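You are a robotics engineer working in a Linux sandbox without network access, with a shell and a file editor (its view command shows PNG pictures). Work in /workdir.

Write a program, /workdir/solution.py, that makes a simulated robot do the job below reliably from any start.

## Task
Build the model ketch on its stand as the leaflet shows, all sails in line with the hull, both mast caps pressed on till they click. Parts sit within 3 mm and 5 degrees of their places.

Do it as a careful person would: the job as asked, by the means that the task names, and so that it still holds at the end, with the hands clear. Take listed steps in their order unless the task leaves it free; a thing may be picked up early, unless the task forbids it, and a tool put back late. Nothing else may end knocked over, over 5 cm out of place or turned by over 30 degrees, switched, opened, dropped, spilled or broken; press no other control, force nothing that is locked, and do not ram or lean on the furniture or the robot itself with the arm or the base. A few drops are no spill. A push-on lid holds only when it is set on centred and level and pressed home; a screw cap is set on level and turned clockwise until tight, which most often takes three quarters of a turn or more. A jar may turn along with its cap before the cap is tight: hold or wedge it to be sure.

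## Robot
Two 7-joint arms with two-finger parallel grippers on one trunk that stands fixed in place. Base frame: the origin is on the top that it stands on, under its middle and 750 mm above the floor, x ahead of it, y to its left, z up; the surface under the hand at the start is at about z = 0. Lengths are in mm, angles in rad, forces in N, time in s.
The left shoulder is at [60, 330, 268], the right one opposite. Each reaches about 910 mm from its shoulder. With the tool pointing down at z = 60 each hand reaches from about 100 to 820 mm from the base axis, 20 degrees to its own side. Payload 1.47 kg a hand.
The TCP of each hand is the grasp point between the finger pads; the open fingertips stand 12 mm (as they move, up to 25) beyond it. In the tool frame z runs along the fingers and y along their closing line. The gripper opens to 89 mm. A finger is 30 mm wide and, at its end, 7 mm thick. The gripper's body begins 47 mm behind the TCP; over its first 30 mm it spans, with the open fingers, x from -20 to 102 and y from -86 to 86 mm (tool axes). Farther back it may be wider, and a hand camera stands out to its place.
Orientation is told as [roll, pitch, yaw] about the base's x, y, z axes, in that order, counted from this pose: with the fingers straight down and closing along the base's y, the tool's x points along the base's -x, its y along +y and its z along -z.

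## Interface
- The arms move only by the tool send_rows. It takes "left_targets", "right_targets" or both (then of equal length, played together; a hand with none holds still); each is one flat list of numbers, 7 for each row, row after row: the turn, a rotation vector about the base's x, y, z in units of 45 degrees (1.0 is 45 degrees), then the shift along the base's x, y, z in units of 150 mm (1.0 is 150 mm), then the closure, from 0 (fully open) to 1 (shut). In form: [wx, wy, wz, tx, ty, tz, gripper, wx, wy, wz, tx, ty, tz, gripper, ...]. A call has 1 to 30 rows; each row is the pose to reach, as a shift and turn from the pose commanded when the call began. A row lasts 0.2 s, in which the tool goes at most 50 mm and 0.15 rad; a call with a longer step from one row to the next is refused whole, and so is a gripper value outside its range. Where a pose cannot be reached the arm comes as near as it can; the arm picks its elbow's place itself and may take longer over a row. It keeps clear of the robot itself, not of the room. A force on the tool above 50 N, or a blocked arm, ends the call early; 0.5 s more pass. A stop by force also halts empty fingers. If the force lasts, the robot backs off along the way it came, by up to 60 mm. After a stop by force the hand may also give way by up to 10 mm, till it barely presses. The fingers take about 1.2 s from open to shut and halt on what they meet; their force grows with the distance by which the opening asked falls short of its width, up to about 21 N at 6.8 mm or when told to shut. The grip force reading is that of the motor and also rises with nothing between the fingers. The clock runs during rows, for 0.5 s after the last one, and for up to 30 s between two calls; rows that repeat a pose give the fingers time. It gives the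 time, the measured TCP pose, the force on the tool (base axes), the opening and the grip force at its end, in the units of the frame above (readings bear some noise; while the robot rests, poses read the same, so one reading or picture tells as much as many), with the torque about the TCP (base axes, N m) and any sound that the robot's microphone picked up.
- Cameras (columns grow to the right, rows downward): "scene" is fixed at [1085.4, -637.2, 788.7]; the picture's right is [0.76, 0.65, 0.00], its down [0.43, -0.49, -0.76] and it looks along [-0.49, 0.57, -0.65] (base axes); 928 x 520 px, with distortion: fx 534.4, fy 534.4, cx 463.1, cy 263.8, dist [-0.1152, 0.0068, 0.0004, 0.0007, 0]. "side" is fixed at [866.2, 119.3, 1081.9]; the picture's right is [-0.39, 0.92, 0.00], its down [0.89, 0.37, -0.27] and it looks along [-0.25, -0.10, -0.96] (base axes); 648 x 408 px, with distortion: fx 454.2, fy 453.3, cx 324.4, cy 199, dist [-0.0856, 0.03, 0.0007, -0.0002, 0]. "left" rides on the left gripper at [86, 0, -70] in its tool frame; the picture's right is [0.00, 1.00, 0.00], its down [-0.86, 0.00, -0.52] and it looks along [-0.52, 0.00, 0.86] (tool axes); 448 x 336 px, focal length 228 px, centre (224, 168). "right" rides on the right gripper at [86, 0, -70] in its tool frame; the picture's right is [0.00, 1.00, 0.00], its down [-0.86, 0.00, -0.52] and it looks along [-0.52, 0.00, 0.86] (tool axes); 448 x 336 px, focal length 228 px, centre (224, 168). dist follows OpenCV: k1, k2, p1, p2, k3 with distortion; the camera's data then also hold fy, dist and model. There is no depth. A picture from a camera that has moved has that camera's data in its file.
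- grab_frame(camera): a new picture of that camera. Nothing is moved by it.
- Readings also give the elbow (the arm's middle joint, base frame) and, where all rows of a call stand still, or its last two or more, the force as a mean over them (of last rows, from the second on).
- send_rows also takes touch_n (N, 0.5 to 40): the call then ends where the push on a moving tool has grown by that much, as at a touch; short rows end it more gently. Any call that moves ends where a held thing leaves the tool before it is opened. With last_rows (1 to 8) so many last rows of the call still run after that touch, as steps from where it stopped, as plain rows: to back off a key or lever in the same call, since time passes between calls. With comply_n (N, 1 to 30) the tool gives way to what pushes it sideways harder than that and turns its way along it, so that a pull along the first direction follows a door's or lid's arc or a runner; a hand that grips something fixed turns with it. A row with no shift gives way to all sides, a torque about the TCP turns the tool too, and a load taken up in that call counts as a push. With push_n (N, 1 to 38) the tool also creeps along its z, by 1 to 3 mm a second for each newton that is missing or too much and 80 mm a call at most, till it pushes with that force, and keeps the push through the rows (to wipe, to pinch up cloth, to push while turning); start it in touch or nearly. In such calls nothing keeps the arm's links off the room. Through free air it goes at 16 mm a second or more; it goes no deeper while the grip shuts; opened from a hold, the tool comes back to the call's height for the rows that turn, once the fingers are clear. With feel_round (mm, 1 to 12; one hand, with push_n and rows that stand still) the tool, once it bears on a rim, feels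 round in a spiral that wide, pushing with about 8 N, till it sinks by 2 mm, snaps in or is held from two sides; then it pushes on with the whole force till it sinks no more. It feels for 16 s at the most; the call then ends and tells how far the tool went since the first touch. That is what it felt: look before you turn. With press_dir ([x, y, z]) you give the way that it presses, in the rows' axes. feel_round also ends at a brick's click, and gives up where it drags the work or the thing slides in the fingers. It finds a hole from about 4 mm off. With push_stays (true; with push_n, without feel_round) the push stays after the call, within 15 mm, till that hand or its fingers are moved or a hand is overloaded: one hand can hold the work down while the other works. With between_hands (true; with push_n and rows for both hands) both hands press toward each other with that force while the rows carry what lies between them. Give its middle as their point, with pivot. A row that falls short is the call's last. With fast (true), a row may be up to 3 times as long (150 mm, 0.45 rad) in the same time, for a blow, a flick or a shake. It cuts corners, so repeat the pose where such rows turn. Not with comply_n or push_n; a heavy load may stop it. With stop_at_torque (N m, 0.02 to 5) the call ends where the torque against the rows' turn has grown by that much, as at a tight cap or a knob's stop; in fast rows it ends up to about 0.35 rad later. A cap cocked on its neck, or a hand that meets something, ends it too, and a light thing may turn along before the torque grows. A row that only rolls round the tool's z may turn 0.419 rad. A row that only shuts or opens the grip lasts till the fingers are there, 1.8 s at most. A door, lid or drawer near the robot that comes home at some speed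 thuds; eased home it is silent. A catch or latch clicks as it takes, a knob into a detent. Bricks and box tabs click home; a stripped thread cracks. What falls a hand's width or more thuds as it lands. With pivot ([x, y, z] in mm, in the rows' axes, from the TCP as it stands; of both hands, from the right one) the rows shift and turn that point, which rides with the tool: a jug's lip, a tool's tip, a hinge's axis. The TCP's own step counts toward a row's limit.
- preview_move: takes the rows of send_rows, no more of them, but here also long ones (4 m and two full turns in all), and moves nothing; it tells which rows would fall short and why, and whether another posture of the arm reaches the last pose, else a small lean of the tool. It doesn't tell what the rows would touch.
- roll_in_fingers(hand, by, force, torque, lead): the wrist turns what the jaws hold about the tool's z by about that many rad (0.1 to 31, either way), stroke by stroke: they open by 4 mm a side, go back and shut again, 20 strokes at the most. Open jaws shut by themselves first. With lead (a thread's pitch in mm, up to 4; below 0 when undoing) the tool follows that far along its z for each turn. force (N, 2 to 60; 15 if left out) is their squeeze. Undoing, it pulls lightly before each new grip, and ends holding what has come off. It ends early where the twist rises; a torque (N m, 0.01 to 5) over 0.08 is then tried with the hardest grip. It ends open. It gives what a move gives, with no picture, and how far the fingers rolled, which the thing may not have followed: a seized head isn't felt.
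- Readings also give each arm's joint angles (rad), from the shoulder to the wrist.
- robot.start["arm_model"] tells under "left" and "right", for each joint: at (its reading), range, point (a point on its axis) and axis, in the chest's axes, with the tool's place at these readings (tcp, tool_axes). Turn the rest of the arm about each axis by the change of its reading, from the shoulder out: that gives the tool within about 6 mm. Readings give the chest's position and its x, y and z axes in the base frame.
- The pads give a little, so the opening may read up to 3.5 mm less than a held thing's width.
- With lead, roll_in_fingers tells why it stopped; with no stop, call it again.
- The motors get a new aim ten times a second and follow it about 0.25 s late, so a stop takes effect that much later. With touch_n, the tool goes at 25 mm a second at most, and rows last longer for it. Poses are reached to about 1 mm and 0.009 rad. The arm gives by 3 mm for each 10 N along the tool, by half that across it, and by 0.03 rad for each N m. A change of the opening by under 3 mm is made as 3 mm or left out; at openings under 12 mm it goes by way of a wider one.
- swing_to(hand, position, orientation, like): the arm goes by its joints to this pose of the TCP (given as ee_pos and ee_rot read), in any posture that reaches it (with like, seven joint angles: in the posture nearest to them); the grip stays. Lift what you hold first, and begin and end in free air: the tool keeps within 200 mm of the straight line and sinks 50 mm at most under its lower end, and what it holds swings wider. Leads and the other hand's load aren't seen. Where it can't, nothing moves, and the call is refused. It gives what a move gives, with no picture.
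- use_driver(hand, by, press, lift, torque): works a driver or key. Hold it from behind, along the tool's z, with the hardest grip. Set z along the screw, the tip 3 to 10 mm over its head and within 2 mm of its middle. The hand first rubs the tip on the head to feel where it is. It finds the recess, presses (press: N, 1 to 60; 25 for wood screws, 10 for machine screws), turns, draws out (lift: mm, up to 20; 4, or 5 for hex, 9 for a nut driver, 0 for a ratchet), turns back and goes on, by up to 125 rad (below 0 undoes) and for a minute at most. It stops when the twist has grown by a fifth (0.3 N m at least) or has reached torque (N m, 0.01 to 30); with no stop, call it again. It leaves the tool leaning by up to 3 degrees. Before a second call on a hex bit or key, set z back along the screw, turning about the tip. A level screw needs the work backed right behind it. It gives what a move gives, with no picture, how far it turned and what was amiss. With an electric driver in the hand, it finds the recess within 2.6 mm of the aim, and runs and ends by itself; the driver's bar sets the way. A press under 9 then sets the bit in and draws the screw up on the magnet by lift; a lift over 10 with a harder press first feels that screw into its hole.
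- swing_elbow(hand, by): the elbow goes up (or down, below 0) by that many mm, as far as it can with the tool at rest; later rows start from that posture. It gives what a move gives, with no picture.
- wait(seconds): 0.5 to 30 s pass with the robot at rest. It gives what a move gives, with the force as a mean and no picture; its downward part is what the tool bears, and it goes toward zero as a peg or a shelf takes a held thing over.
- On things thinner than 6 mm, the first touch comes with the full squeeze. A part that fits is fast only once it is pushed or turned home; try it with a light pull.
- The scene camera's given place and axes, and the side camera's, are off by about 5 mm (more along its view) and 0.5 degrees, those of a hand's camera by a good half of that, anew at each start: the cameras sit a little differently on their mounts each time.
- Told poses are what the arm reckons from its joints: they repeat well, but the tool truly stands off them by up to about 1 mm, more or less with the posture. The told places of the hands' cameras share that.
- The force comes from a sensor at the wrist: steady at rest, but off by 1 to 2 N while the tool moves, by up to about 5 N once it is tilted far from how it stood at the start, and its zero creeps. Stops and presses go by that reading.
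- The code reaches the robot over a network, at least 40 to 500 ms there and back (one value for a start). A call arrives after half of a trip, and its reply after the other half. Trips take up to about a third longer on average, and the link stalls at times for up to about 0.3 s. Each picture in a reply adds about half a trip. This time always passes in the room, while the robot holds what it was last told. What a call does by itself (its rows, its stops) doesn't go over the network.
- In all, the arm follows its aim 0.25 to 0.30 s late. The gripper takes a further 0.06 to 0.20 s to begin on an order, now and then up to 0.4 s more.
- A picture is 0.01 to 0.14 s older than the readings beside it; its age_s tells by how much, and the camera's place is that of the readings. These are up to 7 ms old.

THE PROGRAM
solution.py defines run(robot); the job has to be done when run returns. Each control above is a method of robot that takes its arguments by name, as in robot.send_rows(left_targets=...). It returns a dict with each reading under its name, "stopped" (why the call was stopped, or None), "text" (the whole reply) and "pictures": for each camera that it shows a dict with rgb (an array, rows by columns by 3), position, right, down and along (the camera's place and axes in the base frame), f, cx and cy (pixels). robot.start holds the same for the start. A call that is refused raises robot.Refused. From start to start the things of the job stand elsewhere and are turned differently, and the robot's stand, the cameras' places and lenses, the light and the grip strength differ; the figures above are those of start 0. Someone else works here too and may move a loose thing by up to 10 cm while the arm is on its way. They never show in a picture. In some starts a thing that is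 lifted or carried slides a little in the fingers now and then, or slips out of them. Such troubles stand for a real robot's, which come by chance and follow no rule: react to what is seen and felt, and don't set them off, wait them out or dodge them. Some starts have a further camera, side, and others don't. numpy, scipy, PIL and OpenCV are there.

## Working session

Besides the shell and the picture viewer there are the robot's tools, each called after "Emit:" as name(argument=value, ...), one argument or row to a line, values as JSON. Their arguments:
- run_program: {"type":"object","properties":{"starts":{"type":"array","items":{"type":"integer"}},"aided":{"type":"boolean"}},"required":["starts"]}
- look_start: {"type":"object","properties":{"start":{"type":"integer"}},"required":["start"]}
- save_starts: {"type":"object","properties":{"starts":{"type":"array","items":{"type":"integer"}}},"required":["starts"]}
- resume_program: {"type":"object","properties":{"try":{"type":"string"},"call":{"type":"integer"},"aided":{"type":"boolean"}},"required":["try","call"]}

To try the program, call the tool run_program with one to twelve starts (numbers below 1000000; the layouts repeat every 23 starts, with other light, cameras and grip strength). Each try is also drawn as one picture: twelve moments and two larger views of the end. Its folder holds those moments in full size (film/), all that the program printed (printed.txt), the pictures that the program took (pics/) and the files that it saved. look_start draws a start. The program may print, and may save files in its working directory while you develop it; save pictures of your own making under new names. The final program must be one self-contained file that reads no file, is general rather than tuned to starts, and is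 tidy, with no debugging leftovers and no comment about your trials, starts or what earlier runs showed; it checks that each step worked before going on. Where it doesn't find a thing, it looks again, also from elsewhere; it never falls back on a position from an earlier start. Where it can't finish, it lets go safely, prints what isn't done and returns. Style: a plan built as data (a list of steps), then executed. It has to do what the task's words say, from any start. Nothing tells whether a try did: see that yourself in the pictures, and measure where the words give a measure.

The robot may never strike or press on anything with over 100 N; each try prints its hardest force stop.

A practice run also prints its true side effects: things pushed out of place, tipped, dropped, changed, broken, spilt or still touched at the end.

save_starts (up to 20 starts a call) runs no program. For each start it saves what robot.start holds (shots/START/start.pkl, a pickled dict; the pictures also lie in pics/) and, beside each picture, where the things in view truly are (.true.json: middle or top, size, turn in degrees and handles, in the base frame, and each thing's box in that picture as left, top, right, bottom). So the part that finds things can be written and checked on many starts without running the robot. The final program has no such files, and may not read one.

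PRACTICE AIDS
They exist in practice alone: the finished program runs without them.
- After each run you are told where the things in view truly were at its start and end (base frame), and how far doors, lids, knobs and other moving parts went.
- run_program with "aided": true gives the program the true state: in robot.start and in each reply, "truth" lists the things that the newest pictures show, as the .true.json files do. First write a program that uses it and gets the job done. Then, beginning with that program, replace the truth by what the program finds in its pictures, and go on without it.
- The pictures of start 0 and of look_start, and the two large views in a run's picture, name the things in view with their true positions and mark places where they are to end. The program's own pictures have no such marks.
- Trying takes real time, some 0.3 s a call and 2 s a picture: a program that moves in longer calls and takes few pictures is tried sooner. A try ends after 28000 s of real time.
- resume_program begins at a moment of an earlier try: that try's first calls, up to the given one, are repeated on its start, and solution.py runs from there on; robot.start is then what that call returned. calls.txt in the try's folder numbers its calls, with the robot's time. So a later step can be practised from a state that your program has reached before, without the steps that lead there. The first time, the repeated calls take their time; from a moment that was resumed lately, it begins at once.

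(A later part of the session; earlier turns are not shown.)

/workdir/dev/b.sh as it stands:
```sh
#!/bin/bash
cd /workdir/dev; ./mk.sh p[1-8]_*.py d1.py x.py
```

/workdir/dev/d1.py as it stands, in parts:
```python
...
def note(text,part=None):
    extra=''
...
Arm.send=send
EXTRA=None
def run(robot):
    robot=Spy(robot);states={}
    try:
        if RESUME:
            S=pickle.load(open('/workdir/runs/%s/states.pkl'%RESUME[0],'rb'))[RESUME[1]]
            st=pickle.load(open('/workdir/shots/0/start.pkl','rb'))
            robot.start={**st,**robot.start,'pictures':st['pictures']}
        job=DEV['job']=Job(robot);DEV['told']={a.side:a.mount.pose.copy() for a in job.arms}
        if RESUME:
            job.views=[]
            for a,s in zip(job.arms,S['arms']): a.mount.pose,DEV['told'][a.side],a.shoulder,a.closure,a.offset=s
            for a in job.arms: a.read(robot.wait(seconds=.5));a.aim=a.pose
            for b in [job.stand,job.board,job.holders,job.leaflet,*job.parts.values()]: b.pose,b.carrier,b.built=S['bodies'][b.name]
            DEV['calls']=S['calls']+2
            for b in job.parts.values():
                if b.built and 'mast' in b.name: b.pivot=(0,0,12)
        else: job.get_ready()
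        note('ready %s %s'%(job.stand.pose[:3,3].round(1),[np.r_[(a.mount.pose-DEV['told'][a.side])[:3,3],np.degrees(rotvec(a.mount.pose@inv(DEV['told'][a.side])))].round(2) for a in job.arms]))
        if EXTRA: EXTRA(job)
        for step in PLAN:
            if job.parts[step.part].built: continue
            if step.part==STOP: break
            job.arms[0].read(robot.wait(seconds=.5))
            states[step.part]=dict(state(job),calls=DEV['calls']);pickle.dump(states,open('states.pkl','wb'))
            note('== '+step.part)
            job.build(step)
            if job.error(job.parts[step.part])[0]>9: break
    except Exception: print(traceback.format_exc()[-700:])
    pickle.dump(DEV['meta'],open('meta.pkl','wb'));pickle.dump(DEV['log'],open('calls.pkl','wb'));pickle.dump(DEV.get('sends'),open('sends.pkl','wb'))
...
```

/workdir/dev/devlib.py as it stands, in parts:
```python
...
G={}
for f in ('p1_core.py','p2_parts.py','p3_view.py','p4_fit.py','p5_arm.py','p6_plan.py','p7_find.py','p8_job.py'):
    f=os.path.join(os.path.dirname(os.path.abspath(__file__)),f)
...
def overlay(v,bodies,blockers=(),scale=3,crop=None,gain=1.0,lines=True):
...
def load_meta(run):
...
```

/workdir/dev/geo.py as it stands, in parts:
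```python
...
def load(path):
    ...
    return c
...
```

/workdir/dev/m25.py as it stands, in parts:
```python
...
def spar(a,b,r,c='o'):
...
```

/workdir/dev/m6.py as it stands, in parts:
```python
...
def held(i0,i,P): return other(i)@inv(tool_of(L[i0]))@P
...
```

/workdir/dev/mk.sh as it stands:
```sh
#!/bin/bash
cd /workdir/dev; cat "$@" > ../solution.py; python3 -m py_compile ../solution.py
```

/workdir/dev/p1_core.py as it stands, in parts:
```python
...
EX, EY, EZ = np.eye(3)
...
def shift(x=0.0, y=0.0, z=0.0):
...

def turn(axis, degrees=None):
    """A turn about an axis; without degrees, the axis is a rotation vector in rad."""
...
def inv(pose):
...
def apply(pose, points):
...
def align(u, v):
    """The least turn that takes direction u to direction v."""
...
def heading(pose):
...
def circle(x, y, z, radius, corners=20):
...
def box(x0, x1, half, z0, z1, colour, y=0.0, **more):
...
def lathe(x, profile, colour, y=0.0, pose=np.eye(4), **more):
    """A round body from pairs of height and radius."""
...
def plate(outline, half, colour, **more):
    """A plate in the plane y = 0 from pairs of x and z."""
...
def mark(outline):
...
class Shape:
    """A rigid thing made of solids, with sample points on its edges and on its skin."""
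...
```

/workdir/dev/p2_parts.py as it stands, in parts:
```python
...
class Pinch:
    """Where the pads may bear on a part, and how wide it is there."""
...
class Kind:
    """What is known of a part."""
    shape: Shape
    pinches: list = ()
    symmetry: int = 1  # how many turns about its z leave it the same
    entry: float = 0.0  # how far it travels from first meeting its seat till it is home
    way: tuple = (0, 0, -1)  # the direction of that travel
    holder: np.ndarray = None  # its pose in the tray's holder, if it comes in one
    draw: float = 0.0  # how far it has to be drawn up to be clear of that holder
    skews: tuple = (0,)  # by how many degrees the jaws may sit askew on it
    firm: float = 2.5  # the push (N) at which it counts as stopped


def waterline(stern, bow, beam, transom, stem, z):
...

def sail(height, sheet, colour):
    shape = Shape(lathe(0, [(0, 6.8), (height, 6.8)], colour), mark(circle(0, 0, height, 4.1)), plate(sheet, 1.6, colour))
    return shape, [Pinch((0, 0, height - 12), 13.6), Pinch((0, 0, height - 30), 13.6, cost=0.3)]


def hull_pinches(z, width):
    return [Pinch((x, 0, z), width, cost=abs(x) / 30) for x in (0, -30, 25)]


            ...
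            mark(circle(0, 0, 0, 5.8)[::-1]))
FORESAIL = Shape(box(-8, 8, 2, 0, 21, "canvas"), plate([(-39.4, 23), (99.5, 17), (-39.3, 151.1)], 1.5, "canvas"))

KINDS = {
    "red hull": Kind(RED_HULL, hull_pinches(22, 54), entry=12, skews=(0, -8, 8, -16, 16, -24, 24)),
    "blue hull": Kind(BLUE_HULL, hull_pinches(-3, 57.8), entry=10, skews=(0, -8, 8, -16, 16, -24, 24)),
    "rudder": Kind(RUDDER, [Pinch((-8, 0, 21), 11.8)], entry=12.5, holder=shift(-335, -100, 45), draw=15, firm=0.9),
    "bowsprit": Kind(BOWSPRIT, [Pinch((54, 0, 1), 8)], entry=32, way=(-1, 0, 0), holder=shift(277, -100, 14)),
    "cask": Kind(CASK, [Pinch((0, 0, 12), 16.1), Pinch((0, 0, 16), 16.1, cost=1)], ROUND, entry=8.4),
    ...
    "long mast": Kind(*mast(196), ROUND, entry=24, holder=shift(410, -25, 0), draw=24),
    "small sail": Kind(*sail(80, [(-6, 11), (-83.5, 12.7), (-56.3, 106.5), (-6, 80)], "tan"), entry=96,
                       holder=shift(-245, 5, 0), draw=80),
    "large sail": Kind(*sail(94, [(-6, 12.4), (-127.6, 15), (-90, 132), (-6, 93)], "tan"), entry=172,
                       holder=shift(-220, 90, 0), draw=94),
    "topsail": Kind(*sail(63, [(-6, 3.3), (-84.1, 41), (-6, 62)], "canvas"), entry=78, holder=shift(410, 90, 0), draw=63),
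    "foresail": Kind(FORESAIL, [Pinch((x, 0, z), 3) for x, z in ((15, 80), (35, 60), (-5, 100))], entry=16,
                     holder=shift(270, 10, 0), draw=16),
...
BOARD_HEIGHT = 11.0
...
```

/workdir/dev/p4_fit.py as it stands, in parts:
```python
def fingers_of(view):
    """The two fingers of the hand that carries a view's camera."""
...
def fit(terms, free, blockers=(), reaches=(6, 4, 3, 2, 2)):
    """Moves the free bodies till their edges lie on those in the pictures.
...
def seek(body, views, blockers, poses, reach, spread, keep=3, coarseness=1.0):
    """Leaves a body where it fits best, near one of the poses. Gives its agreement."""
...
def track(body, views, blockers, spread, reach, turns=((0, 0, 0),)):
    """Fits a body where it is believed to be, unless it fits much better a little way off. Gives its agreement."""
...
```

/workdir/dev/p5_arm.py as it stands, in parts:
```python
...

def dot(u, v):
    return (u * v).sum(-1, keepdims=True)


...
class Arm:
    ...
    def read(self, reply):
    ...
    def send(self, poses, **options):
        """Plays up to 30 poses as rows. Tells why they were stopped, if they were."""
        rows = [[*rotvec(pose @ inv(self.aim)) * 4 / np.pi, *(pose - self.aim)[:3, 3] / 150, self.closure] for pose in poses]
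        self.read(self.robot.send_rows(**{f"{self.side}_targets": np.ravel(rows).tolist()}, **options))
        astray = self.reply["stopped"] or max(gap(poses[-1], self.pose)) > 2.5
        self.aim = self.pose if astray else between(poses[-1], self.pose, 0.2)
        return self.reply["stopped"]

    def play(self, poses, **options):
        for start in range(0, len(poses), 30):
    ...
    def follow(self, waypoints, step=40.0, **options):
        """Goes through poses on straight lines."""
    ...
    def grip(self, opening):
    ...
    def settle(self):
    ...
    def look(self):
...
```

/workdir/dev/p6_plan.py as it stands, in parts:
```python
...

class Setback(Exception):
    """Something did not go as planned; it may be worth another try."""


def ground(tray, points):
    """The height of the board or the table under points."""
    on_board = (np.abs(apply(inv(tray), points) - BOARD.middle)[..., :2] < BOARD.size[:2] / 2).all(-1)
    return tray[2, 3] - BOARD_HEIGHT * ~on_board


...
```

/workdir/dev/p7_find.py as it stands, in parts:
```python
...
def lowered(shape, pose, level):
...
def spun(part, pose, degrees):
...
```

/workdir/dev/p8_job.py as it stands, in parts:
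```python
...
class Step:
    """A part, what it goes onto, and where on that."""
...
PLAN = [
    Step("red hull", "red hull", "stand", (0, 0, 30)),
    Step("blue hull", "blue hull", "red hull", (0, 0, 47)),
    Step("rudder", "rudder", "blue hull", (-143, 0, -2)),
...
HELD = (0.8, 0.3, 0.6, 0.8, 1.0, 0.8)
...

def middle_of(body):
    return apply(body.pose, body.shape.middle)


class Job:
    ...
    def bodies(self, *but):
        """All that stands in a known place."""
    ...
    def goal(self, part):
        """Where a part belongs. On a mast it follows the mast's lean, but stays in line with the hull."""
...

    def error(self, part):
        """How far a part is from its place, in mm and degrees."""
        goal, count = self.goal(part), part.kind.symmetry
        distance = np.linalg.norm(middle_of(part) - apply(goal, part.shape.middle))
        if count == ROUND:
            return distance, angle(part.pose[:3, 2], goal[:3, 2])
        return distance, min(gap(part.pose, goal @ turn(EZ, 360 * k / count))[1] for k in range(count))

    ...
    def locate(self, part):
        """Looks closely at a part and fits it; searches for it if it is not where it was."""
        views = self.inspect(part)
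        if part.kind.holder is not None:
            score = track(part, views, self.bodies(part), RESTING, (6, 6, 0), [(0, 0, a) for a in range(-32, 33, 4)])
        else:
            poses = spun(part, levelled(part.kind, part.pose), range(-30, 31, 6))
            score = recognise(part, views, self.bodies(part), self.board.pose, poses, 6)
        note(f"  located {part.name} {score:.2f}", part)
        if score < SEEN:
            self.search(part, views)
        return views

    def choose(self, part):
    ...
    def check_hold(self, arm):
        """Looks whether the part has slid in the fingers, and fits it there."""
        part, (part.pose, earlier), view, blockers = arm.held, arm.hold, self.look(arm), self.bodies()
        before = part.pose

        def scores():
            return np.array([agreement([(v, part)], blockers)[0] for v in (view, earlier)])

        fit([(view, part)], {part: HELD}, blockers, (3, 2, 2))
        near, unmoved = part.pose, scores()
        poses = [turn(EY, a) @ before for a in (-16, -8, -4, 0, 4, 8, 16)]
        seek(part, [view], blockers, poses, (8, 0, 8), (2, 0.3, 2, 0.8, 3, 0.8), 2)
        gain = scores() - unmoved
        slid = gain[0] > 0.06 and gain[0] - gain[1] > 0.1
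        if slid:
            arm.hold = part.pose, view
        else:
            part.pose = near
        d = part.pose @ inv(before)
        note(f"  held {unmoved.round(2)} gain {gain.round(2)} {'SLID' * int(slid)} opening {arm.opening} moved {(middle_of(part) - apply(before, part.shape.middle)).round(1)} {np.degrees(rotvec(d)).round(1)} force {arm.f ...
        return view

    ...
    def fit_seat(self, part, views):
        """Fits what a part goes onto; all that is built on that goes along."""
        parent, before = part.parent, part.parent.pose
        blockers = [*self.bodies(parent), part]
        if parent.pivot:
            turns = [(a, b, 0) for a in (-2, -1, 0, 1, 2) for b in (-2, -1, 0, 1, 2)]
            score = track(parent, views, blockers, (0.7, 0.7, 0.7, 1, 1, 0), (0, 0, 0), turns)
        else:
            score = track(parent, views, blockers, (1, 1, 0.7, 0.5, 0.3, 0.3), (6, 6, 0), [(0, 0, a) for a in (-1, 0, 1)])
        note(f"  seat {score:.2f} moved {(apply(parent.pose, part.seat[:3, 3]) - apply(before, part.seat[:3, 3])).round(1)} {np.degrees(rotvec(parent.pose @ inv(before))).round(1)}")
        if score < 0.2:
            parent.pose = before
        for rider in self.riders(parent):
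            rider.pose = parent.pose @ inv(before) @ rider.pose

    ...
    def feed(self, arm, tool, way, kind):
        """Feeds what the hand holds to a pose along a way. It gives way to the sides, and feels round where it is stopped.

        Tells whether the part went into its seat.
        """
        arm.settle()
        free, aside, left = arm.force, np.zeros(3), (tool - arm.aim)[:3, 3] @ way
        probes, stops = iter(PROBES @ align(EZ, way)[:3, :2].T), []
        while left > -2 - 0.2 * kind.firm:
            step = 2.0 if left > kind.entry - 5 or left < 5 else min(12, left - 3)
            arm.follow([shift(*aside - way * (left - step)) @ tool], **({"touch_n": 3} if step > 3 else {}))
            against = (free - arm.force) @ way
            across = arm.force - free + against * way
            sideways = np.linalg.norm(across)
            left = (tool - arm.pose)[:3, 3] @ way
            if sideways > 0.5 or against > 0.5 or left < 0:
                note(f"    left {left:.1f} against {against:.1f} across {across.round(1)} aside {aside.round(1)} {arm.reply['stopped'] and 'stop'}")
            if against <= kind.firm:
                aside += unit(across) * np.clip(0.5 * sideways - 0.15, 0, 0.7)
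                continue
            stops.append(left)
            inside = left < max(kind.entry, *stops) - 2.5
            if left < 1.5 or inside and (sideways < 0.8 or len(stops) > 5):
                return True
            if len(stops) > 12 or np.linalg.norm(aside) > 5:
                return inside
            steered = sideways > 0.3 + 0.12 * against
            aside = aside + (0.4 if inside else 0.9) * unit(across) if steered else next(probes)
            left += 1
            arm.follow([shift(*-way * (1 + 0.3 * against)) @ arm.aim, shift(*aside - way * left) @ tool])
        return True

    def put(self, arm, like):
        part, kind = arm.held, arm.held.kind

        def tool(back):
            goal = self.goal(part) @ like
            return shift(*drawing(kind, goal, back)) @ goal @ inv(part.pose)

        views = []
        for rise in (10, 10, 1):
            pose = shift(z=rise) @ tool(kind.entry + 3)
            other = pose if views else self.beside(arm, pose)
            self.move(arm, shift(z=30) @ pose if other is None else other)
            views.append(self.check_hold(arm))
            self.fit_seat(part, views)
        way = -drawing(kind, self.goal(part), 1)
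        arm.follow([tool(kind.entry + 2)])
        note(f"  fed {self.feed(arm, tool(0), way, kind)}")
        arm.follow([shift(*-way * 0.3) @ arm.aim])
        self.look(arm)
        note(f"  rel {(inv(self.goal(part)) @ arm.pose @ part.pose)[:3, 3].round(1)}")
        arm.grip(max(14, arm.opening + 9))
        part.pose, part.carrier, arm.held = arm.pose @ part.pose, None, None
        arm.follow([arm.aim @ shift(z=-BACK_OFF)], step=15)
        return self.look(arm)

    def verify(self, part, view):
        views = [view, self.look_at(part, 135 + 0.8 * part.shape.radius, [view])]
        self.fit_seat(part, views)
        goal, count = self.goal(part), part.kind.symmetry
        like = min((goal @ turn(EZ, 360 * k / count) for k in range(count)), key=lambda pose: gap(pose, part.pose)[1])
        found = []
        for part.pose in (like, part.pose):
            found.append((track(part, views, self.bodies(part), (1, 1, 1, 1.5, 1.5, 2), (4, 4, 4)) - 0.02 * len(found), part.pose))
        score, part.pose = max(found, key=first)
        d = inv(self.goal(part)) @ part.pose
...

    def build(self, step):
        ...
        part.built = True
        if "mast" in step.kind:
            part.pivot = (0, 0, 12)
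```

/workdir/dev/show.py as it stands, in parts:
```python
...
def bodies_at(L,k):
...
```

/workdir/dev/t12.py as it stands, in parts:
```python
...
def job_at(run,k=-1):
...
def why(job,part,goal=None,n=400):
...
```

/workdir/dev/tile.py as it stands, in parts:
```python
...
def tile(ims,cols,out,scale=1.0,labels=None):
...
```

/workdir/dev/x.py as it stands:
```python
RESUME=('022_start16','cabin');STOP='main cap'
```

View /workdir/v/a.png

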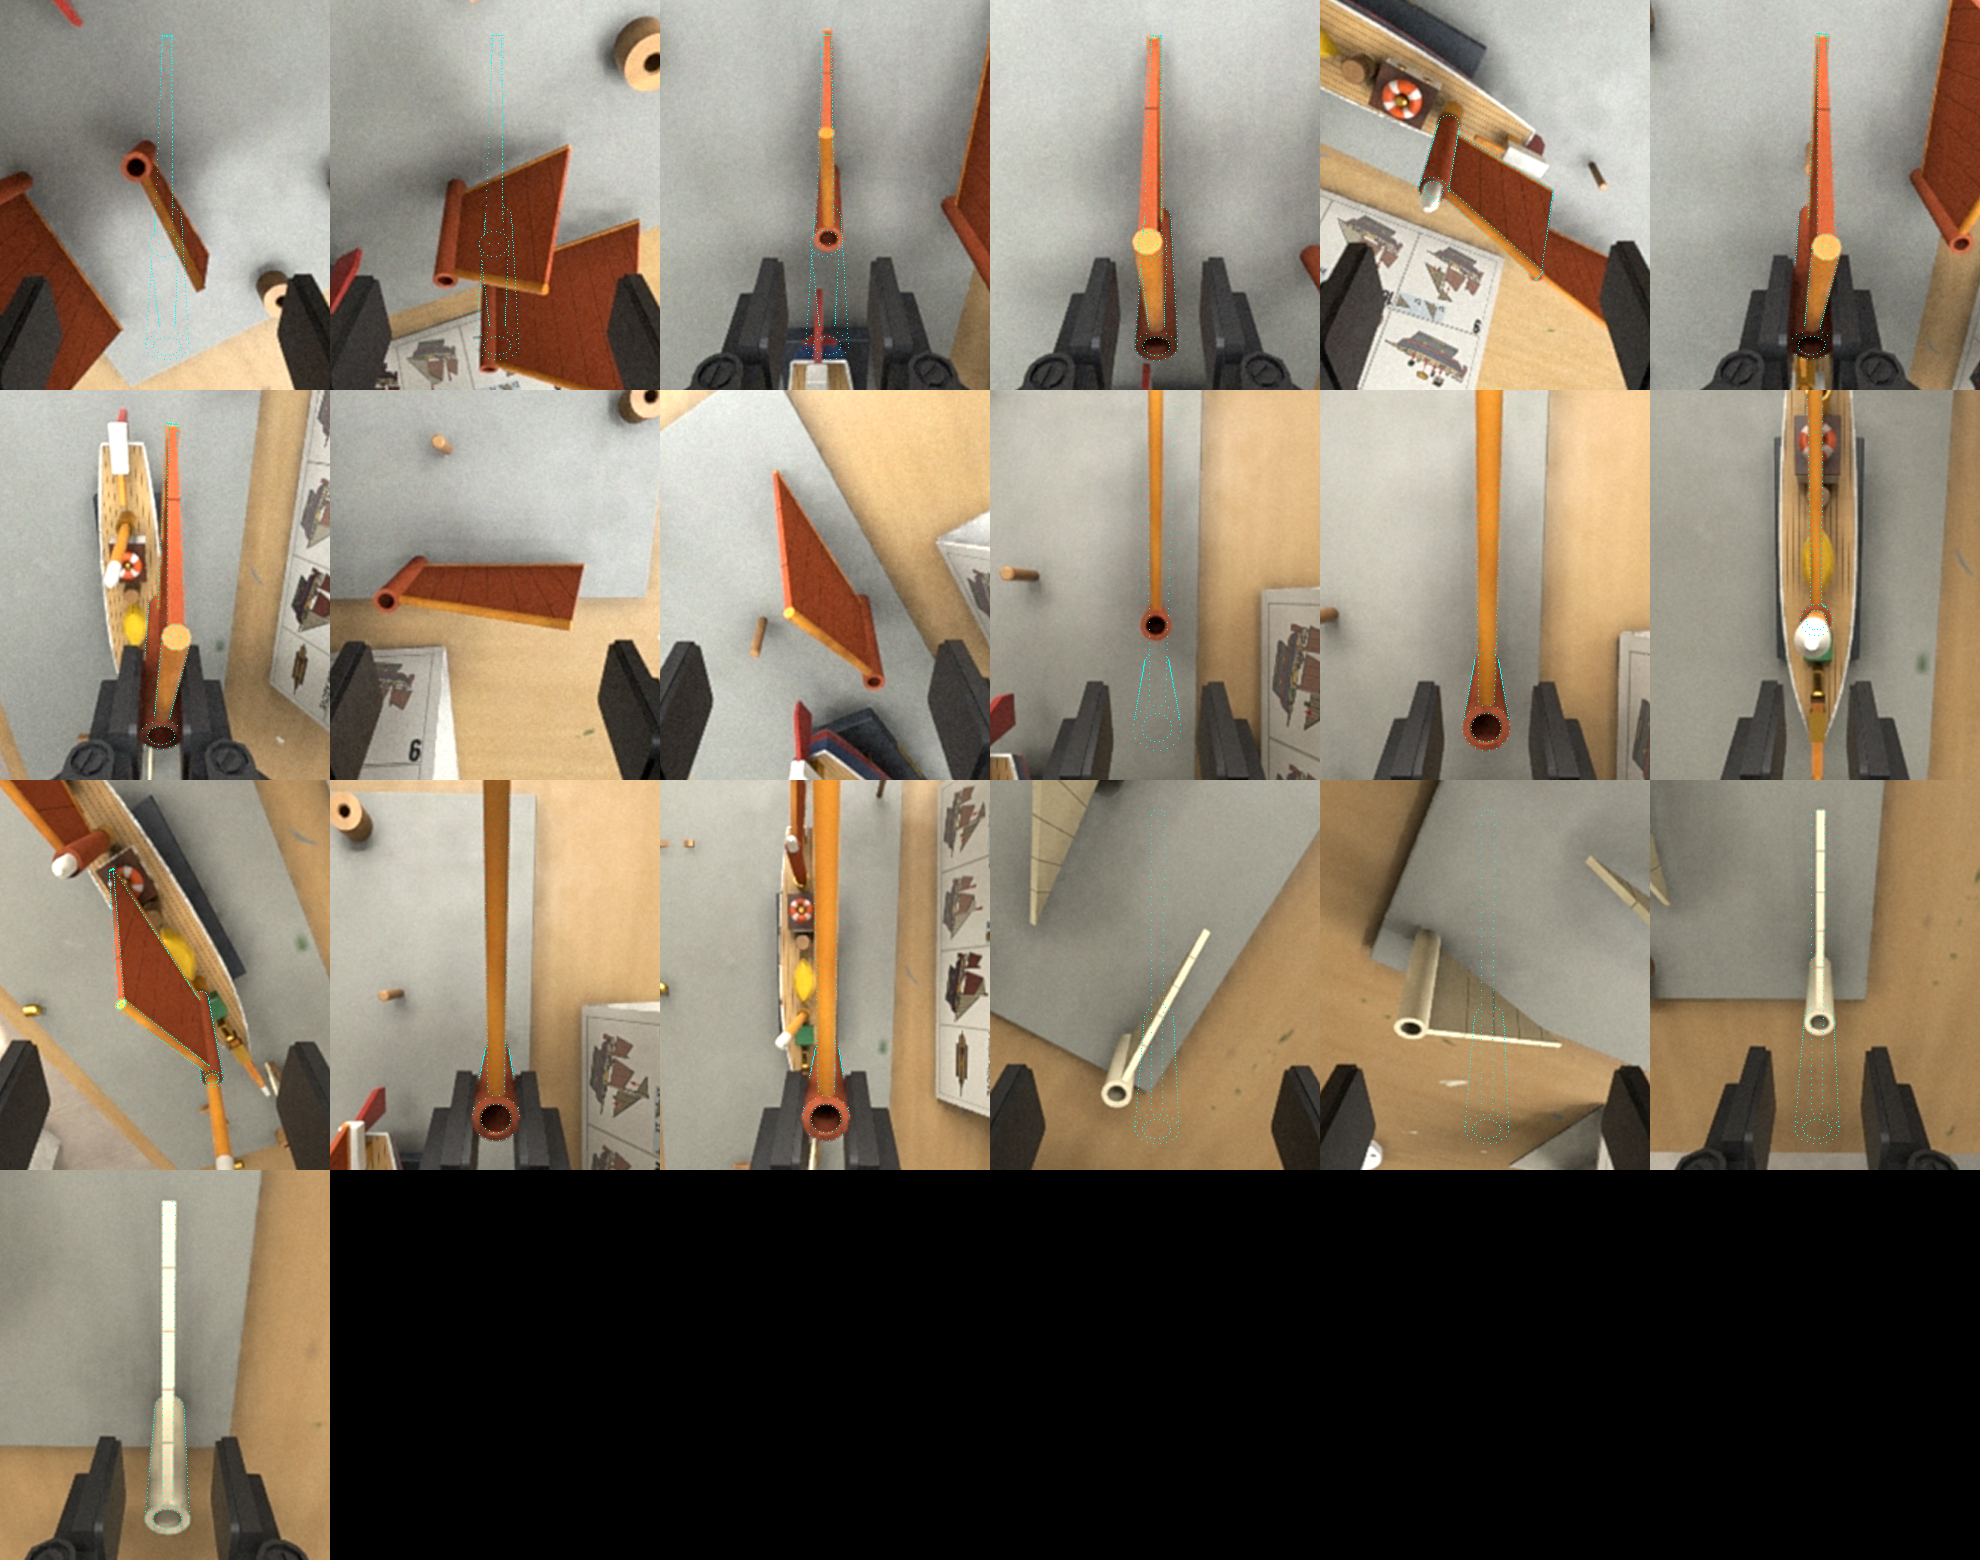

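```bash
cd /workdir/dev
python - <<'EOF'
p=open('p2_parts.py').read()
a=p.index("def sail(");b=p.index("def hull_pinches")
p=p[:a]+'''def spar(start, end, radius):
    start, end = (np.array([x, 0, z]) for x, z in (start, end))
    return lathe(0, [(0, radius), (np.linalg.norm(end - start), radius)], "orange", pose=shift(*start) @ align(EZ, end - start))


def sail(height, sheet, colour):
    spars = [spar(*sheet[:2], 1.9), spar(*sheet[2:], 2.4)] if len(sheet) == 4 else []
    shape = Shape(lathe(0, [(0, 6.8), (height, 6.8)], colour), mark(circle(0, 0, height, 4.3)), mark(circle(0, 0, 0, 4.3)[::-1]),
                  plate(sheet, 1.6, colour), *spars)
    return shape, [Pinch((0, 0, height - 12), 13.6), Pinch((0, 0, height - 30), 13.6, cost=0.3)]


'''+p[b:]
p=p.replace("[(-6, 11), (-83.5, 12.7), (-56.3, 106.5), (-6, 80)]","[(-6, 12.7), (-83.1, 14), (-56.5, 104.6), (-6, 77.4)]")
p=p.replace("[(-6, 12.4), (-127.6, 15), (-90, 132), (-6, 93)]","[(-6, 13.5), (-127, 16), (-89.8, 130.3), (-6, 90.8)]")
p=p.replace('box(-8, 8, 2, 0, 21, "canvas")','box(-8, 8, 1.5, 0, 21, "canvas")')
p=p.replace('''    firm: float = 2.5  # the push (N) at which it counts as stopped
''','''    firm: float = 2.5  # the push (N) at which it counts as stopped
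    swivels: bool = False  # whether it turns freely about its z, in the fingers and in its seat
''')
p=p.replace("holder=shift(-245, 5, 0), draw=80)","holder=shift(-245, 5, 0), draw=80, swivels=True)").replace("holder=shift(-220, 90, 0), draw=94)","holder=shift(-220, 90, 0), draw=94, swivels=True)")
p=p.replace('''entry=78, holder=shift(410, 90, 0), draw=63),''','''entry=78,
                    holder=shift(410, 90, 0), draw=63, swivels=True),''')
open('p2_parts.py','w').write(p)

p=open('p6_plan.py').read()
a=p.index("class Setback");b=p.index("def ground")
p=p[:a]+p[b:]
open('p6_plan.py','w').write(p)

p=open('p5_arm.py').read()
p=p.replace('''def dot(u, v):''','''class Setback(Exception):
    """Something did not go as planned; it may be worth another try."""


def dot(u, v):''')
p=p.replace('''        return self.reply["stopped"]

''','''        if self.held and ("left the tool" in (self.reply["stopped"] or "") or self.opening < 1):
            raise Setback(f"the {self.let_loose().name} slipped out")
        return self.reply["stopped"]

    def let_loose(self):
        """Notes that the held part is on its own again, and gives it."""
        part, self.held = self.held, None
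        part.pose, part.carrier = self.pose @ part.pose, None
        return part

''',1)
open('p5_arm.py','w').write(p)

p=open('p8_job.py').read()
p=p.replace('''Step("red hull", "red hull", "stand", (0, 0, 30))''','''Step("red hull", "red hull", "stand", (0, 0, 29.5))''').replace('''"red hull", (0, 0, 47))''','''"red hull", (0, 0, 46.8))''')
# hold check with swivel
p=p.replace('''        fit([(view, part)], {part: HELD}, blockers, (3, 2, 2))
        near, unmoved''','''        if part.kind.swivels:
            seek(part, [view], blockers, swivelled(before, range(-8, 9)), (0, 0, 0), HELD, 2)
        else:
            fit([(view, part)], {part: HELD}, blockers, (3, 2, 2))
        before = part.pose
        near, unmoved''')
p=p.replace('''        part, (part.pose, earlier), view, blockers = arm.held, arm.hold, self.look(arm), self.bodies()
        before = part.pose
''','''        view, blockers, part = self.look(arm), self.bodies(), arm.held
        part.pose, earlier = arm.hold
        before = anchor = part.pose
''')
p=p.replace('''        d = part.pose @ inv(before)
        note(f"  held {unmoved.round(2)} gain {gain.round(2)} {'SLID' * int(slid)} opening {arm.opening} moved {(middle_of(part) - apply(before, part.shape.middle))''','''        d = part.pose @ inv(anchor)
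        note(f"  held {unmoved.round(2)} gain {gain.round(2)} {'SLID' * int(slid)} opening {arm.opening} moved {(middle_of(part) - apply(anchor, part.shape.middle))''')
p=p.replace('''def middle_of(body):''','''def swivelled(pose, degrees):
    return [pose @ turn(EZ, a) for a in degrees]


def middle_of(body):''')
p=p.replace('''            score = track(parent, views, blockers, (1, 1, 0.7, 0.5, 0.3, 0.3), (6, 6, 0), [(0, 0, a) for a in (-1, 0, 1)])
''','''            parent.pose = shift(*before[:2, 3], self.level(parent)) @ turn(EZ, heading(before))
            score = track(parent, views, blockers, (1, 1, 0.3, 0.4, 0.1, 0.3), (6, 6, 0), [(0, 0, a) for a in (-1, 0, 1)])
''')
p=p.replace('''    def error(self, part):''','''    def level(self, body):
        """The height at which the stand, or a part on it, belongs."""
        return BOARD_HEIGHT if body is self.stand else self.level(body.parent) + body.seat[2, 3]

    def error(self, part):''')
p=p.replace('''        while left > -2 - 0.2 * kind.firm:
            step = 2.0 if left > kind.entry - 5 or left < 5 else min(12, left - 3)
            arm.follow([shift(*aside - way * (left - step)) @ tool], **({"touch_n": 3} if step > 3 else {}))
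''','''        against = touched = 0
        for _ in range(70):
            step = 2.0 if left > kind.entry - 5 or left < 5 or touched or against > 0.8 else min(16, left - 3)
            touched = arm.follow([shift(*aside - way * (left - step)) @ tool], **({"touch_n": 3} if step > 3 else {}))
''')
p=p.replace('''            if against <= kind.firm:
                aside +=''','''            if left < -2.5:
                return True
            if against <= kind.firm:
                aside +=''')
p=p.replace('''shift(*aside - way * left) @ tool])
        return True
''','''shift(*aside - way * left) @ tool])
        return False
''')
p=p.replace('''        arm.grip(max(14, arm.opening + 9))
        part.pose, part.carrier, arm.held = arm.pose @ part.pose, None, None
''','''        if kind is KINDS["cap"]:
            self.press(arm, way)
        arm.let_loose()
        arm.grip(max(14, arm.opening + 9))
''')
p=p.replace('''    def put(self, arm, like):''','''    def press(self, arm, way):
        arm.settle()
        free = arm.force
        for _ in range(24):
            arm.follow([shift(*way * 0.8) @ arm.aim])
            note(f"    press {(inv(self.goal(arm.held)) @ arm.pose @ arm.held.pose)[:3, 3].round(1)} force {(arm.force - free).round(1)} {arm.reply['text'][-90:] if 'click' in arm.reply['text'] else ''}")
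            if "click" in arm.reply["text"] or (free - arm.force) @ way > 30:
                break
        self.look(arm)
        for _ in range(8):
            if np.linalg.norm(arm.force - free) < 1.5:
                break
            arm.follow([shift(*(arm.force - free) * 0.1) @ arm.aim])
            note(f"    ease {(arm.force - free).round(1)}")

    def put(self, arm, like):''')
p=p.replace('''        for part.pose in (like, part.pose):
            found.append((track(part, views, self.bodies(part), (1, 1, 1, 1.5, 1.5, 2), (4, 4, 4)) - 0.02 * len(found), part.pose))
''','''        turns = [(0, 0, a) for a in range(-30, 31, 2)] if part.kind.swivels else [(0, 0, 0), *np.r_[np.eye(3), -np.eye(3)] * 3]
        for part.pose in (like, part.pose):
            found.append((track(part, views, self.bodies(part), (1, 1, 1, 1.5, 1.5, 2), (4, 4, 4), turns) - 0.02 * len(found), part.pose))
''')
p=p.replace('''        if "mast" in step.kind:
            part.pivot = (0, 0, 12)''','''        if "mast" in step.kind:
            part.pivot = (0, 0, 12)
        if part.kind.swivels:
            part.pivot = (0, 0, 40)''')
p=p.replace("range(-30, 31, 6))\n            score = recognise","range(-30, 31, 6) if part.shape.radius > 20 else range(0, 360, 12))\n            score = recognise")
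open('p8_job.py','w').write(p)
p=open('d1.py').read()
p=p.replace("            if step.part==STOP: break\n","            if step.part==STOP: break\n            if step.part in SKIP: continue\n").replace("EXTRA=None","EXTRA=None;SKIP=()")
open('d1.py','w').write(p)
EOF
cat > t13.py <<'EOF'
from t12 import *
job=job_at('023',71)
for n in ('large sail','topsail','foresail'): job.parts[n].pose=job.goal(job.parts[n])
p=job.parts['main cap'];print(p.pose)
for flip in (0,180):
    p.pose=spun(p,p.pose,[flip])[0];p.pose=lowered(p.shape,p.pose,0)
    try: t=job.choose(p);print(t.arm.side,t.cost,t.grasp)
    except Setback: why(job,p)
EOF
python t13.py
```

```text
[[  0.     1.     0.05 625.52]
 [ -0.     0.05  -1.   408.24]
 [ -1.     0.     0.     7.  ]
 [  0.     0.     0.     1.  ]]
left 12.50543774567662 [[ -0.71   0.     0.71 -22.61]
 [  0.     1.     0.     0.  ]
 [ -0.71   0.    -0.71  16.46]
 [  0.     0.     0.     1.  ]]
left 12.804311000685239 [[  0.61   0.     0.79 -23.52]
 [  0.    -1.     0.    -0.  ]
 [  0.79   0.    -0.61  13.44]
 [  0.     0.     0.     1.  ]]
```

```bash
cd /workdir/dev && python - <<'EOF'
p=open('d1.py').read()
p=p.replace('''            job.build(step)
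            if job.error(job.parts[step.part])[0]>9: break
''','''            try: job.build(step)
            except Setback as e:
                note('SETBACK %s'%e)
                if any(a.held for a in job.arms): break
''')
open('d1.py','w').write(p)
import pickle;print({k:v['calls'] for k,v in pickle.load(open('/workdir/runs/023_start16/states.pkl','rb')).items()})
EOF
grep -n wait ../runs/023_start16/calls.txt | tail -8; echo "RESUME=('023_start16','topsail');STOP='mizzen cap'" > x.py; ./b.sh
```

```text
{'cabin': 735, 'lifebuoy': 798, 'short mast': 856, 'long mast': 919, 'small sail': 981, 'large sail': 1049, 'topsail': 1120, 'foresail': 1533}
735:735 933.1 s wait
798:798 1014.2 s wait
856:856 1084.9 s wait
919:919 1160.4 s wait
981:981 1238.0 s wait
1049:1049 1320.8 s wait
1120:1120 1413.3 s wait
1533:1533 1902.7 s wait
```

Emit:
resume_program(
  try="023_start16",
  call=1120,
  aided=true,
)

```text
start 16: the program ran to its end; ended at 1600 s after 155 calls; force stops 0; side effects: boat main cap is still touched; picture: runs/024_start16/film.png
truly, at the start (base frame, mm): red lower hull middle [675.0, -280.0, 28.0], turned 90.0 degrees; blue upper hull middle [707.0, 187.0, 34.0], turned -88.0 degrees; rudder middle [600.0, -402.0, 49.0], turned 90.0 degrees; bowsprit middle [600.0, 259.0, 25.0], turned -90.0 degrees; deck cabin middle [516.0, -489.0, 20.0], turned -37.0 degrees; lifebuoy middle [612.0, -191.0, 15.0], turned -163.0 degrees; water cask middle [549.0, 111.0, 21.0], turned 111.0 degrees; dinghy middle [610.0, 73.0, 19.0], turned -114.0 degrees; fore hatch middle [657.0, -60.0, 18.0], turned -164.0 degrees; long mast middle [525.0, 345.0, 109.0], turned 90.0 degrees; short mast middle [525.0, -445.0, 71.0], turned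 90.0 degrees; large sail middle [410.0, -346.0, 75.0], turned 90.0 degrees; topsail middle [410.0, 306.0, 42.0], turned 90.0 degrees; small sail middle [495.0, -349.0, 63.0], turned 90.0 degrees; foresail middle [490.0, 238.0, 84.0], turned 90.0 degrees; mast cap middle [626.0, 399.0, 7.0], turned -87.0 degrees
truly, at the end (base frame, mm): red lower hull middle [500.0, -56.0, 58.0], turned 91.0 degrees; blue upper hull middle [499.0, -56.0, 88.0], turned 91.0 degrees; rudder middle [501.0, -207.0, 79.0], turned 91.0 degrees; bowsprit middle [498.0, 106.0, 91.0], turned 0.0 degrees; deck cabin middle [500.0, -123.0, 101.0], turned 91.0 degrees; lifebuoy middle [612.0, -191.0, 15.0], turned -150.0 degrees; water cask middle [500.0, -90.0, 97.0], turned 22.0 degrees; dinghy middle [499.0, -48.0, 95.0], turned 91.0 degrees; fore hatch middle [499.0, 14.0, 94.0], turned -179.0 degrees; long mast middle [495.0, -13.0, 185.0], turned 78.0 degrees; short mast middle [482.0, -246.0, 32.0], turned 29.0 degrees; large sail middle [494.0, -74.0, 175.0], turned 89.0 degrees; topsail middle [395.0, 317.0, 28.0], turned 17.0 degrees; small sail middle [438.0, -197.0, 48.0], turned 96.0 degrees; foresail middle [394.0, 104.0, 12.0], turned 109.0 degrees; mast cap middle [491.0, -15.0, 283.0], turned -123.0 degrees
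.4 -0.3 21.4]
   SOUND heard thud
[293 c1211 v17]   seat 0.55 moved [ 0.1 -0.8 -0.7] [-0.3  0.   0.1]
[293 c1211 v17]   placed 0.37 error [2.7 3.4] rel [-2.3 -5.7  0. ] at [499.6  68.5 162.4] hd 91.1 tilt 3.3 TRUE [394.0, 104.0, 12.0] 109.0 90
[294 c1212 v17] == main cap
[298 c1220 v19]   located main cap 0.57 at [625.7 398.1   7.7] hd -84.1 tilt 89.9 TRUE [626.0, 399.0, 7.0] -87.0 90
[298 c1220 v19]   plan left cost 11.3 tilt 23 grasp [-24.1  -0.    7.2] z [ 0.92  0.   -0.38] x [0.38 0.   0.92] open 32.2
[301 c1225 v20]   hover 0.53 at [626.  397.9   7.7] hd -84.2 tilt 89.9 TRUE [626.0, 399.0, 7.0] -87.0 90
[303 c1229 v21]   around at [626.1 397.8   7.7] hd -85.2 tilt 90.0 TRUE [626.0, 399.0, 7.0] -87.0 90
[303 c1230 v21]   gripped 14.9 force [0.3 0.2 0.7]
[306 c1235 v23]   held [0.41 0.47] gain [0.11 0.06]  opening 14.9 moved [ 0.1 -0.  -0.2] [ 0.  -0.4  0. ] force [ 0.3  0.3 -0.1]
[311 c1241 v24]   held [0.04 0.42] gain [ 0.41 -0.39] SLID opening 14.9 moved [ 0.  -0.   3.9] [0.1 3.9 0.2] force [0.1 0.5 0.2]
[311 c1241 v24]   seat 0.39 moved [ 3.7 -0.2  0. ] [0.1 1.2 0. ]
[314 c1246 v25]   held [0.45 0.44] gain [0.01 0.01]  opening 14.9 moved [-0.  -0.1 -0. ] [0.1 0.1 0.2] force [-0.1  0.2 -0.1]
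[314 c1246 v25]   seat 0.37 moved [0.2 0.2 0. ] [-0.   0.1  0. ]
[316 c1249 v26]   held [0.43 0.45] gain [ 0. -0.]  opening 14.9 moved [-0.2 -0.  -0.1] [0.1 0.  0.1] force [-0.1  0.2  0.2]
[316 c1249 v26]   seat 0.36 moved [0.  0.2 0.2] [0. 0. 0.]
[322 c1258 v26]     left 0.6 against 2.1 across [ 0.3 -0.2 -0. ] aside [ 0.1 -0.  -0. ] None
[323 c1259 v26]     left 0.4 against 4.1 across [ 0.4 -0.1 -0. ] aside [ 0.1 -0.  -0. ] None
[323 c1259 v26]   fed True
[326 c1262 v27]   rel [-0.2 -0.4  0.5]
[329 c1264 v27]     press [-0.5 -0.5  0.3] force [0.  0.1 1.3] 
[330 c1265 v27]     press [-0.5 -0.5  0.3] force [-0.1  0.1  1.5] 
[331 c1266 v27]     press [-0.2  0.1  0.2] force [-0.1  0.1  3. ] 
[333 c1267 v27]     press [-0.8 -0.1  0.1] force [-0.1  0.   3.2] 
[334 c1268 v27]     press [-1.  -0.2 -0.2] force [-0.2  0.1  5.2] 
[335 c1269 v27]     press [-1.5  0.2 -0.3] force [-0.4  0.   6.5] 
[336 c1270 v27]     press [-1.1  0.3 -0.3] force [-0.4  0.   6.7] 
[337 c1271 v27]     press [-1.5 -0.6 -0.3] force [-0.5 -0.3  8. ] 
[338 c1272 v27]     press [-1.7 -0.8 -0.7] force [-0.4 -0.3  9.3] 
[339 c1273 v27]     press [-1.6 -0.8 -0.8] force [-0.4 -0.3  9.4] 
[340 c1274 v27]     press [-1.6 -0.1 -2. ] force [-0.1 -0.1  9.3] 
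[341 c1275 v27] SETBACK the main cap slipped out
```

```bash
cd /workdir; cut -c1-175 runs/024_start16/printed.txt | sed 's/^\[[0-9]* c[0-9]* /[/' | head -60; cd dev; python - <<'EOF'
import pickle
C=pickle.load(open('../runs/024_start16/calls.pkl','rb'))
print(C[-1][2]['text'][:900]);print({k:v for k,v in C[-1][2].items() if k in('heard','stopped')})
EOF
```

```text
[v0] ready [499.5 -65.9  11.4] [array([-0.79,  1.4 ,  0.56,  0.4 ,  0.03, -0.11]), array([ 2.42,  1.81, -2.83, -0.43, -0.12,  0.07])]
[v0] == topsail
[v2]   located topsail 0.69 at [409.6 306.4  41.6] hd 90.0 tilt 1.0 TRUE [410.0, 307.0, 41.0] 90.0 1
[v2]   plan left cost 0.7 tilt 1 grasp [ 0.  0. 64.] z [ 0.  0. -1.] x [-1.  0.  0.] open 31.6
[v3]   hover 0.74 at [409.7 306.5  41.6] hd 89.9 tilt 1.1 TRUE [410.0, 307.0, 41.0] 90.0 1
[v4]   around at [409.8 306.4  41.7] hd 89.9 tilt 1.3 TRUE [410.0, 307.0, 41.0] 90.0 1
[v4]   gripped 13.5 force [ 0.4  0.2 -0.1]
[v5] SETBACK the topsail slipped out
[v5] == foresail
[v7]   located foresail 0.70 at [490.1 238.8  86.5] hd 89.6 tilt 1.7 TRUE [490.0, 239.0, 84.0] 90.0 3
[v7]   plan left cost 0.0 tilt 2 grasp [ -5.    0.  108.5] z [ 0.  0. -1.] x [-1.  0.  0.] open 21
[v8]   hover 0.72 at [489.6 239.   86.5] hd 90.0 tilt 2.0 TRUE [490.0, 239.0, 84.0] 90.0 3
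[v9]   around at [489.6 238.3  86.5] hd 90.1 tilt 2.3 TRUE [490.0, 239.0, 84.0] 90.0 3
[v9]   gripped 2.7 force [-0.1  0.5  0. ]
[v11]   held [0.76 0.75] gain [0.06 0.06]  opening 2.7 moved [ 1.  0. -0.] [ 0.  -1.2  0. ] force [ 0.1  0.4 -0.1]
[v12]   held [0.75 0.76] gain [0.06 0.05]  opening 2.7 moved [1. 0. 0.] [ 0.  -1.4  0. ] force [-0.2  0.5  0. ]
[v12]   seat 0.53 moved [-0.1 -0.3 -1. ] [-0.1 -0.8 -0.1]
[v13]   held [0.02 0.64] gain [ 0.1  -0.45] SLID opening 2.7 moved [15.7 -0.1 10. ] [ 0.8 16.6 -0.7] force [0.3 0.4 0. ]
[v13]   seat 0.58 moved [-0.  -0.1  0.6] [ 0.2 -0.  -0. ]
[v14]   held [0.05 0.13] gain [ 0.2  -0.02] SLID opening 2.7 moved [13.8 -0.  -3.9] [-0.2 16.  -0.1] force [0.2 0.4 0. ]
[v14]   seat 0.58 moved [ 0.3  0.1 -0.3] [-0.2 -0.  -0.1]
[v14]     left 23.3 against 3.3 across [-0.1  1.   0. ] aside [0. 0. 0.] None
[v14]     left 23.6 against 3.0 across [-0.2  1.1  0. ] aside [-0.1  0.9  0. ] None
[v14]     left 23.2 against 2.7 across [0.1 0.8 0. ] aside [-0.2  1.8  0. ] None
[v14]     left 23.0 against 2.5 across [-0.2  0.8  0. ] aside [-0.1  2.7  0. ] None
[v14]     left 22.0 against 3.9 across [-0.1  1.4  0. ] aside [-0.2  2.9  0. ] None
[v14]     left 22.2 against 4.1 across [-0.2  1.2  0. ] aside [-0.3  3.8  0. ] None
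[v14]     left 21.7 against 3.6 across [-0.4  1.1  0. ] aside [-0.4  4.7  0. ] None
[v14]     left 21.5 against 3.7 across [-0.1  1.4  0. ] aside [-0.7  5.6  0. ] None
[v14]   fed False
[v15]   rel [ 5.4 -0.3 21.4]
   SOUND heard thud
[v17]   seat 0.55 moved [ 0.1 -0.8 -0.7] [-0.3  0.   0.1]
[v17]   placed 0.37 error [2.7 3.4] rel [-2.3 -5.7  0. ] at [499.6  68.5 162.4] hd 91.1 tilt 3.3 TRUE [394.0, 104.0, 12.0] 109.0 90
[v17] == main cap
[v19]   located main cap 0.57 at [625.7 398.1   7.7] hd -84.1 tilt 89.9 TRUE [626.0, 399.0, 7.0] -87.0 90
[v19]   plan left cost 11.3 tilt 23 grasp [-24.1  -0.    7.2] z [ 0.92  0.   -0.38] x [0.38 0.   0.92] open 32.2
[v20]   hover 0.53 at [626.  397.9   7.7] hd -84.2 tilt 89.9 TRUE [626.0, 399.0, 7.0] -87.0 90
[v21]   around at [626.1 397.8   7.7] hd -85.2 tilt 90.0 TRUE [626.0, 399.0, 7.0] -87.0 90
[v21]   gripped 14.9 force [0.3 0.2 0.7]
[v23]   held [0.41 0.47] gain [0.11 0.06]  opening 14.9 moved [ 0.1 -0.  -0.2] [ 0.  -0.4  0. ] force [ 0.3  0.3 -0.1]
[v24]   held [0.04 0.42] gain [ 0.41 -0.39] SLID opening 14.9 moved [ 0.  -0.   3.9] [0.1 3.9 0.2] force [0.1 0.5 0.2]
[v24]   seat 0.39 moved [ 3.7 -0.2  0. ] [0.1 1.2 0. ]
[v25]   held [0.45 0.44] gain [0.01 0.01]  opening 14.9 moved [-0.  -0.1 -0. ] [0.1 0.1 0.2] force [-0.1  0.2 -0.1]
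[v25]   seat 0.37 moved [0.2 0.2 0. ] [-0.   0.1  0. ]
[v26]   held [0.43 0.45] gain [ 0. -0.]  opening 14.9 moved [-0.2 -0.  -0.1] [0.1 0.  0.1] force [-0.1  0.2  0.2]
[v26]   seat 0.36 moved [0.  0.2 0.2] [0. 0. 0.]
[v26]     left 0.6 against 2.1 across [ 0.3 -0.2 -0. ] aside [ 0.1 -0.  -0. ] None
[v26]     left 0.4 against 4.1 across [ 0.4 -0.1 -0. ] aside [ 0.1 -0.  -0. ] None
[v26]   fed True
[v27]   rel [-0.2 -0.4  0.5]
[v27]     press [-0.5 -0.5  0.3] force [0.  0.1 1.3] 
[v27]     press [-0.5 -0.5  0.3] force [-0.1  0.1  1.5] 
[v27]     press [-0.2  0.1  0.2] force [-0.1  0.1  3. ] 
[v27]     press [-0.8 -0.1  0.1] force [-0.1  0.   3.2] 
[v27]     press [-1.  -0.2 -0.2] force [-0.2  0.1  5.2] 
[v27]     press [-1.5  0.2 -0.3] force [-0.4  0.   6.5] 
[v27]     press [-1.1  0.3 -0.3] force [-0.4  0.   6.7] 
[v27]     press [-1.5 -0.6 -0.3] force [-0.5 -0.3  8. ] 
[v27]     press [-1.7 -0.8 -0.7] force [-0.4 -0.3  9.3] 
time: 1599.7
left_ee_pos: [518.8, 3.6, 270.9]
left_ee_rot: [0.065, 1.098, 0.855]
left_ft_force: [0.1, 0.4, 0.1]
left_torque: [0.01, -0.01, 0.04]
left_opening: 0.0
left_grip_force: 22.7
left_joint angles: [-0.045, 0.717, 0.464, 1.264, 0.684, 1.717, -2.009]
left_elbow: [289.1, 316.9, 458.2]
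right_ee_pos: [390.0, -421.7, 340.1]
right_ee_rot: [-0.002, -0.002, -1.571]
right_ft_force: [-0.3, 0.4, -0.7]
right_torque: [-0.04, -0.03, 0.01]
right_opening: 79.9
right_grip_force: 0.1
right_joint angles: [0.356, -0.531, -0.468, 2.15, -0.234, 1.478, -1.602]
right_elbow: [-33.1, -390.1, 544.1]
left joints allow a turn about the tool's z of: [1.92, -5.236]
chest position: [-0.1, 0.0, 268.1]
chest axes: [[1.0, 0.0, 0.0], [0.0, 1.0, 0.0], [0.0, 0.0, 1.0]]
stopped in row 1 (left hand): the held thing left the tool; the commanded pose is now the measured one
{'stopped': 'stopped in row 1 (left hand): the held thing left the tool; the commanded pose is now the measured one'}
```

View /workdir/runs/024_start16/film.png

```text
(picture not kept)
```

```bash
cd /workdir/dev; python - <<'EOF'
from show import *
L,V=load_meta('024')
ims=[];lab=[]
for k,n in ((11,'foresail'),(12,'foresail'),(13,'foresail'),(14,'foresail'),(23,'main cap'),(24,'main cap'),(26,'main cap'),(27,'main cap')):
    B=bodies_at(L,k);ims.append(overlay(V[k],[B[n]],fingers_of(V[k]),1 if n=='foresail' else 4,None if n=='foresail' else (112,84),1.3));lab.append(k)
tile(ims,4,'../v/a.png',1,lab)
for k in range(9,16): print(k,L[k]['truth']['foresail'],L[k]['tool'][:3,3])
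for k in range(22,28): print(k,L[k]['truth']['mast cap'],L[k]['tool'][:3,3])
EOF
```

```text
Traceback (most recent call last):
  File "<stdin>", line 5, in <module>
  File "/workdir/dev/show.py", line 5, in bodies_at
    return {n:Body(p,SH[n],n,c) for n,(p,c,*_) in L[k]['state']['bodies'].items() if p is not None}
                                                  ~^^^
IndexError: list index out of range
```

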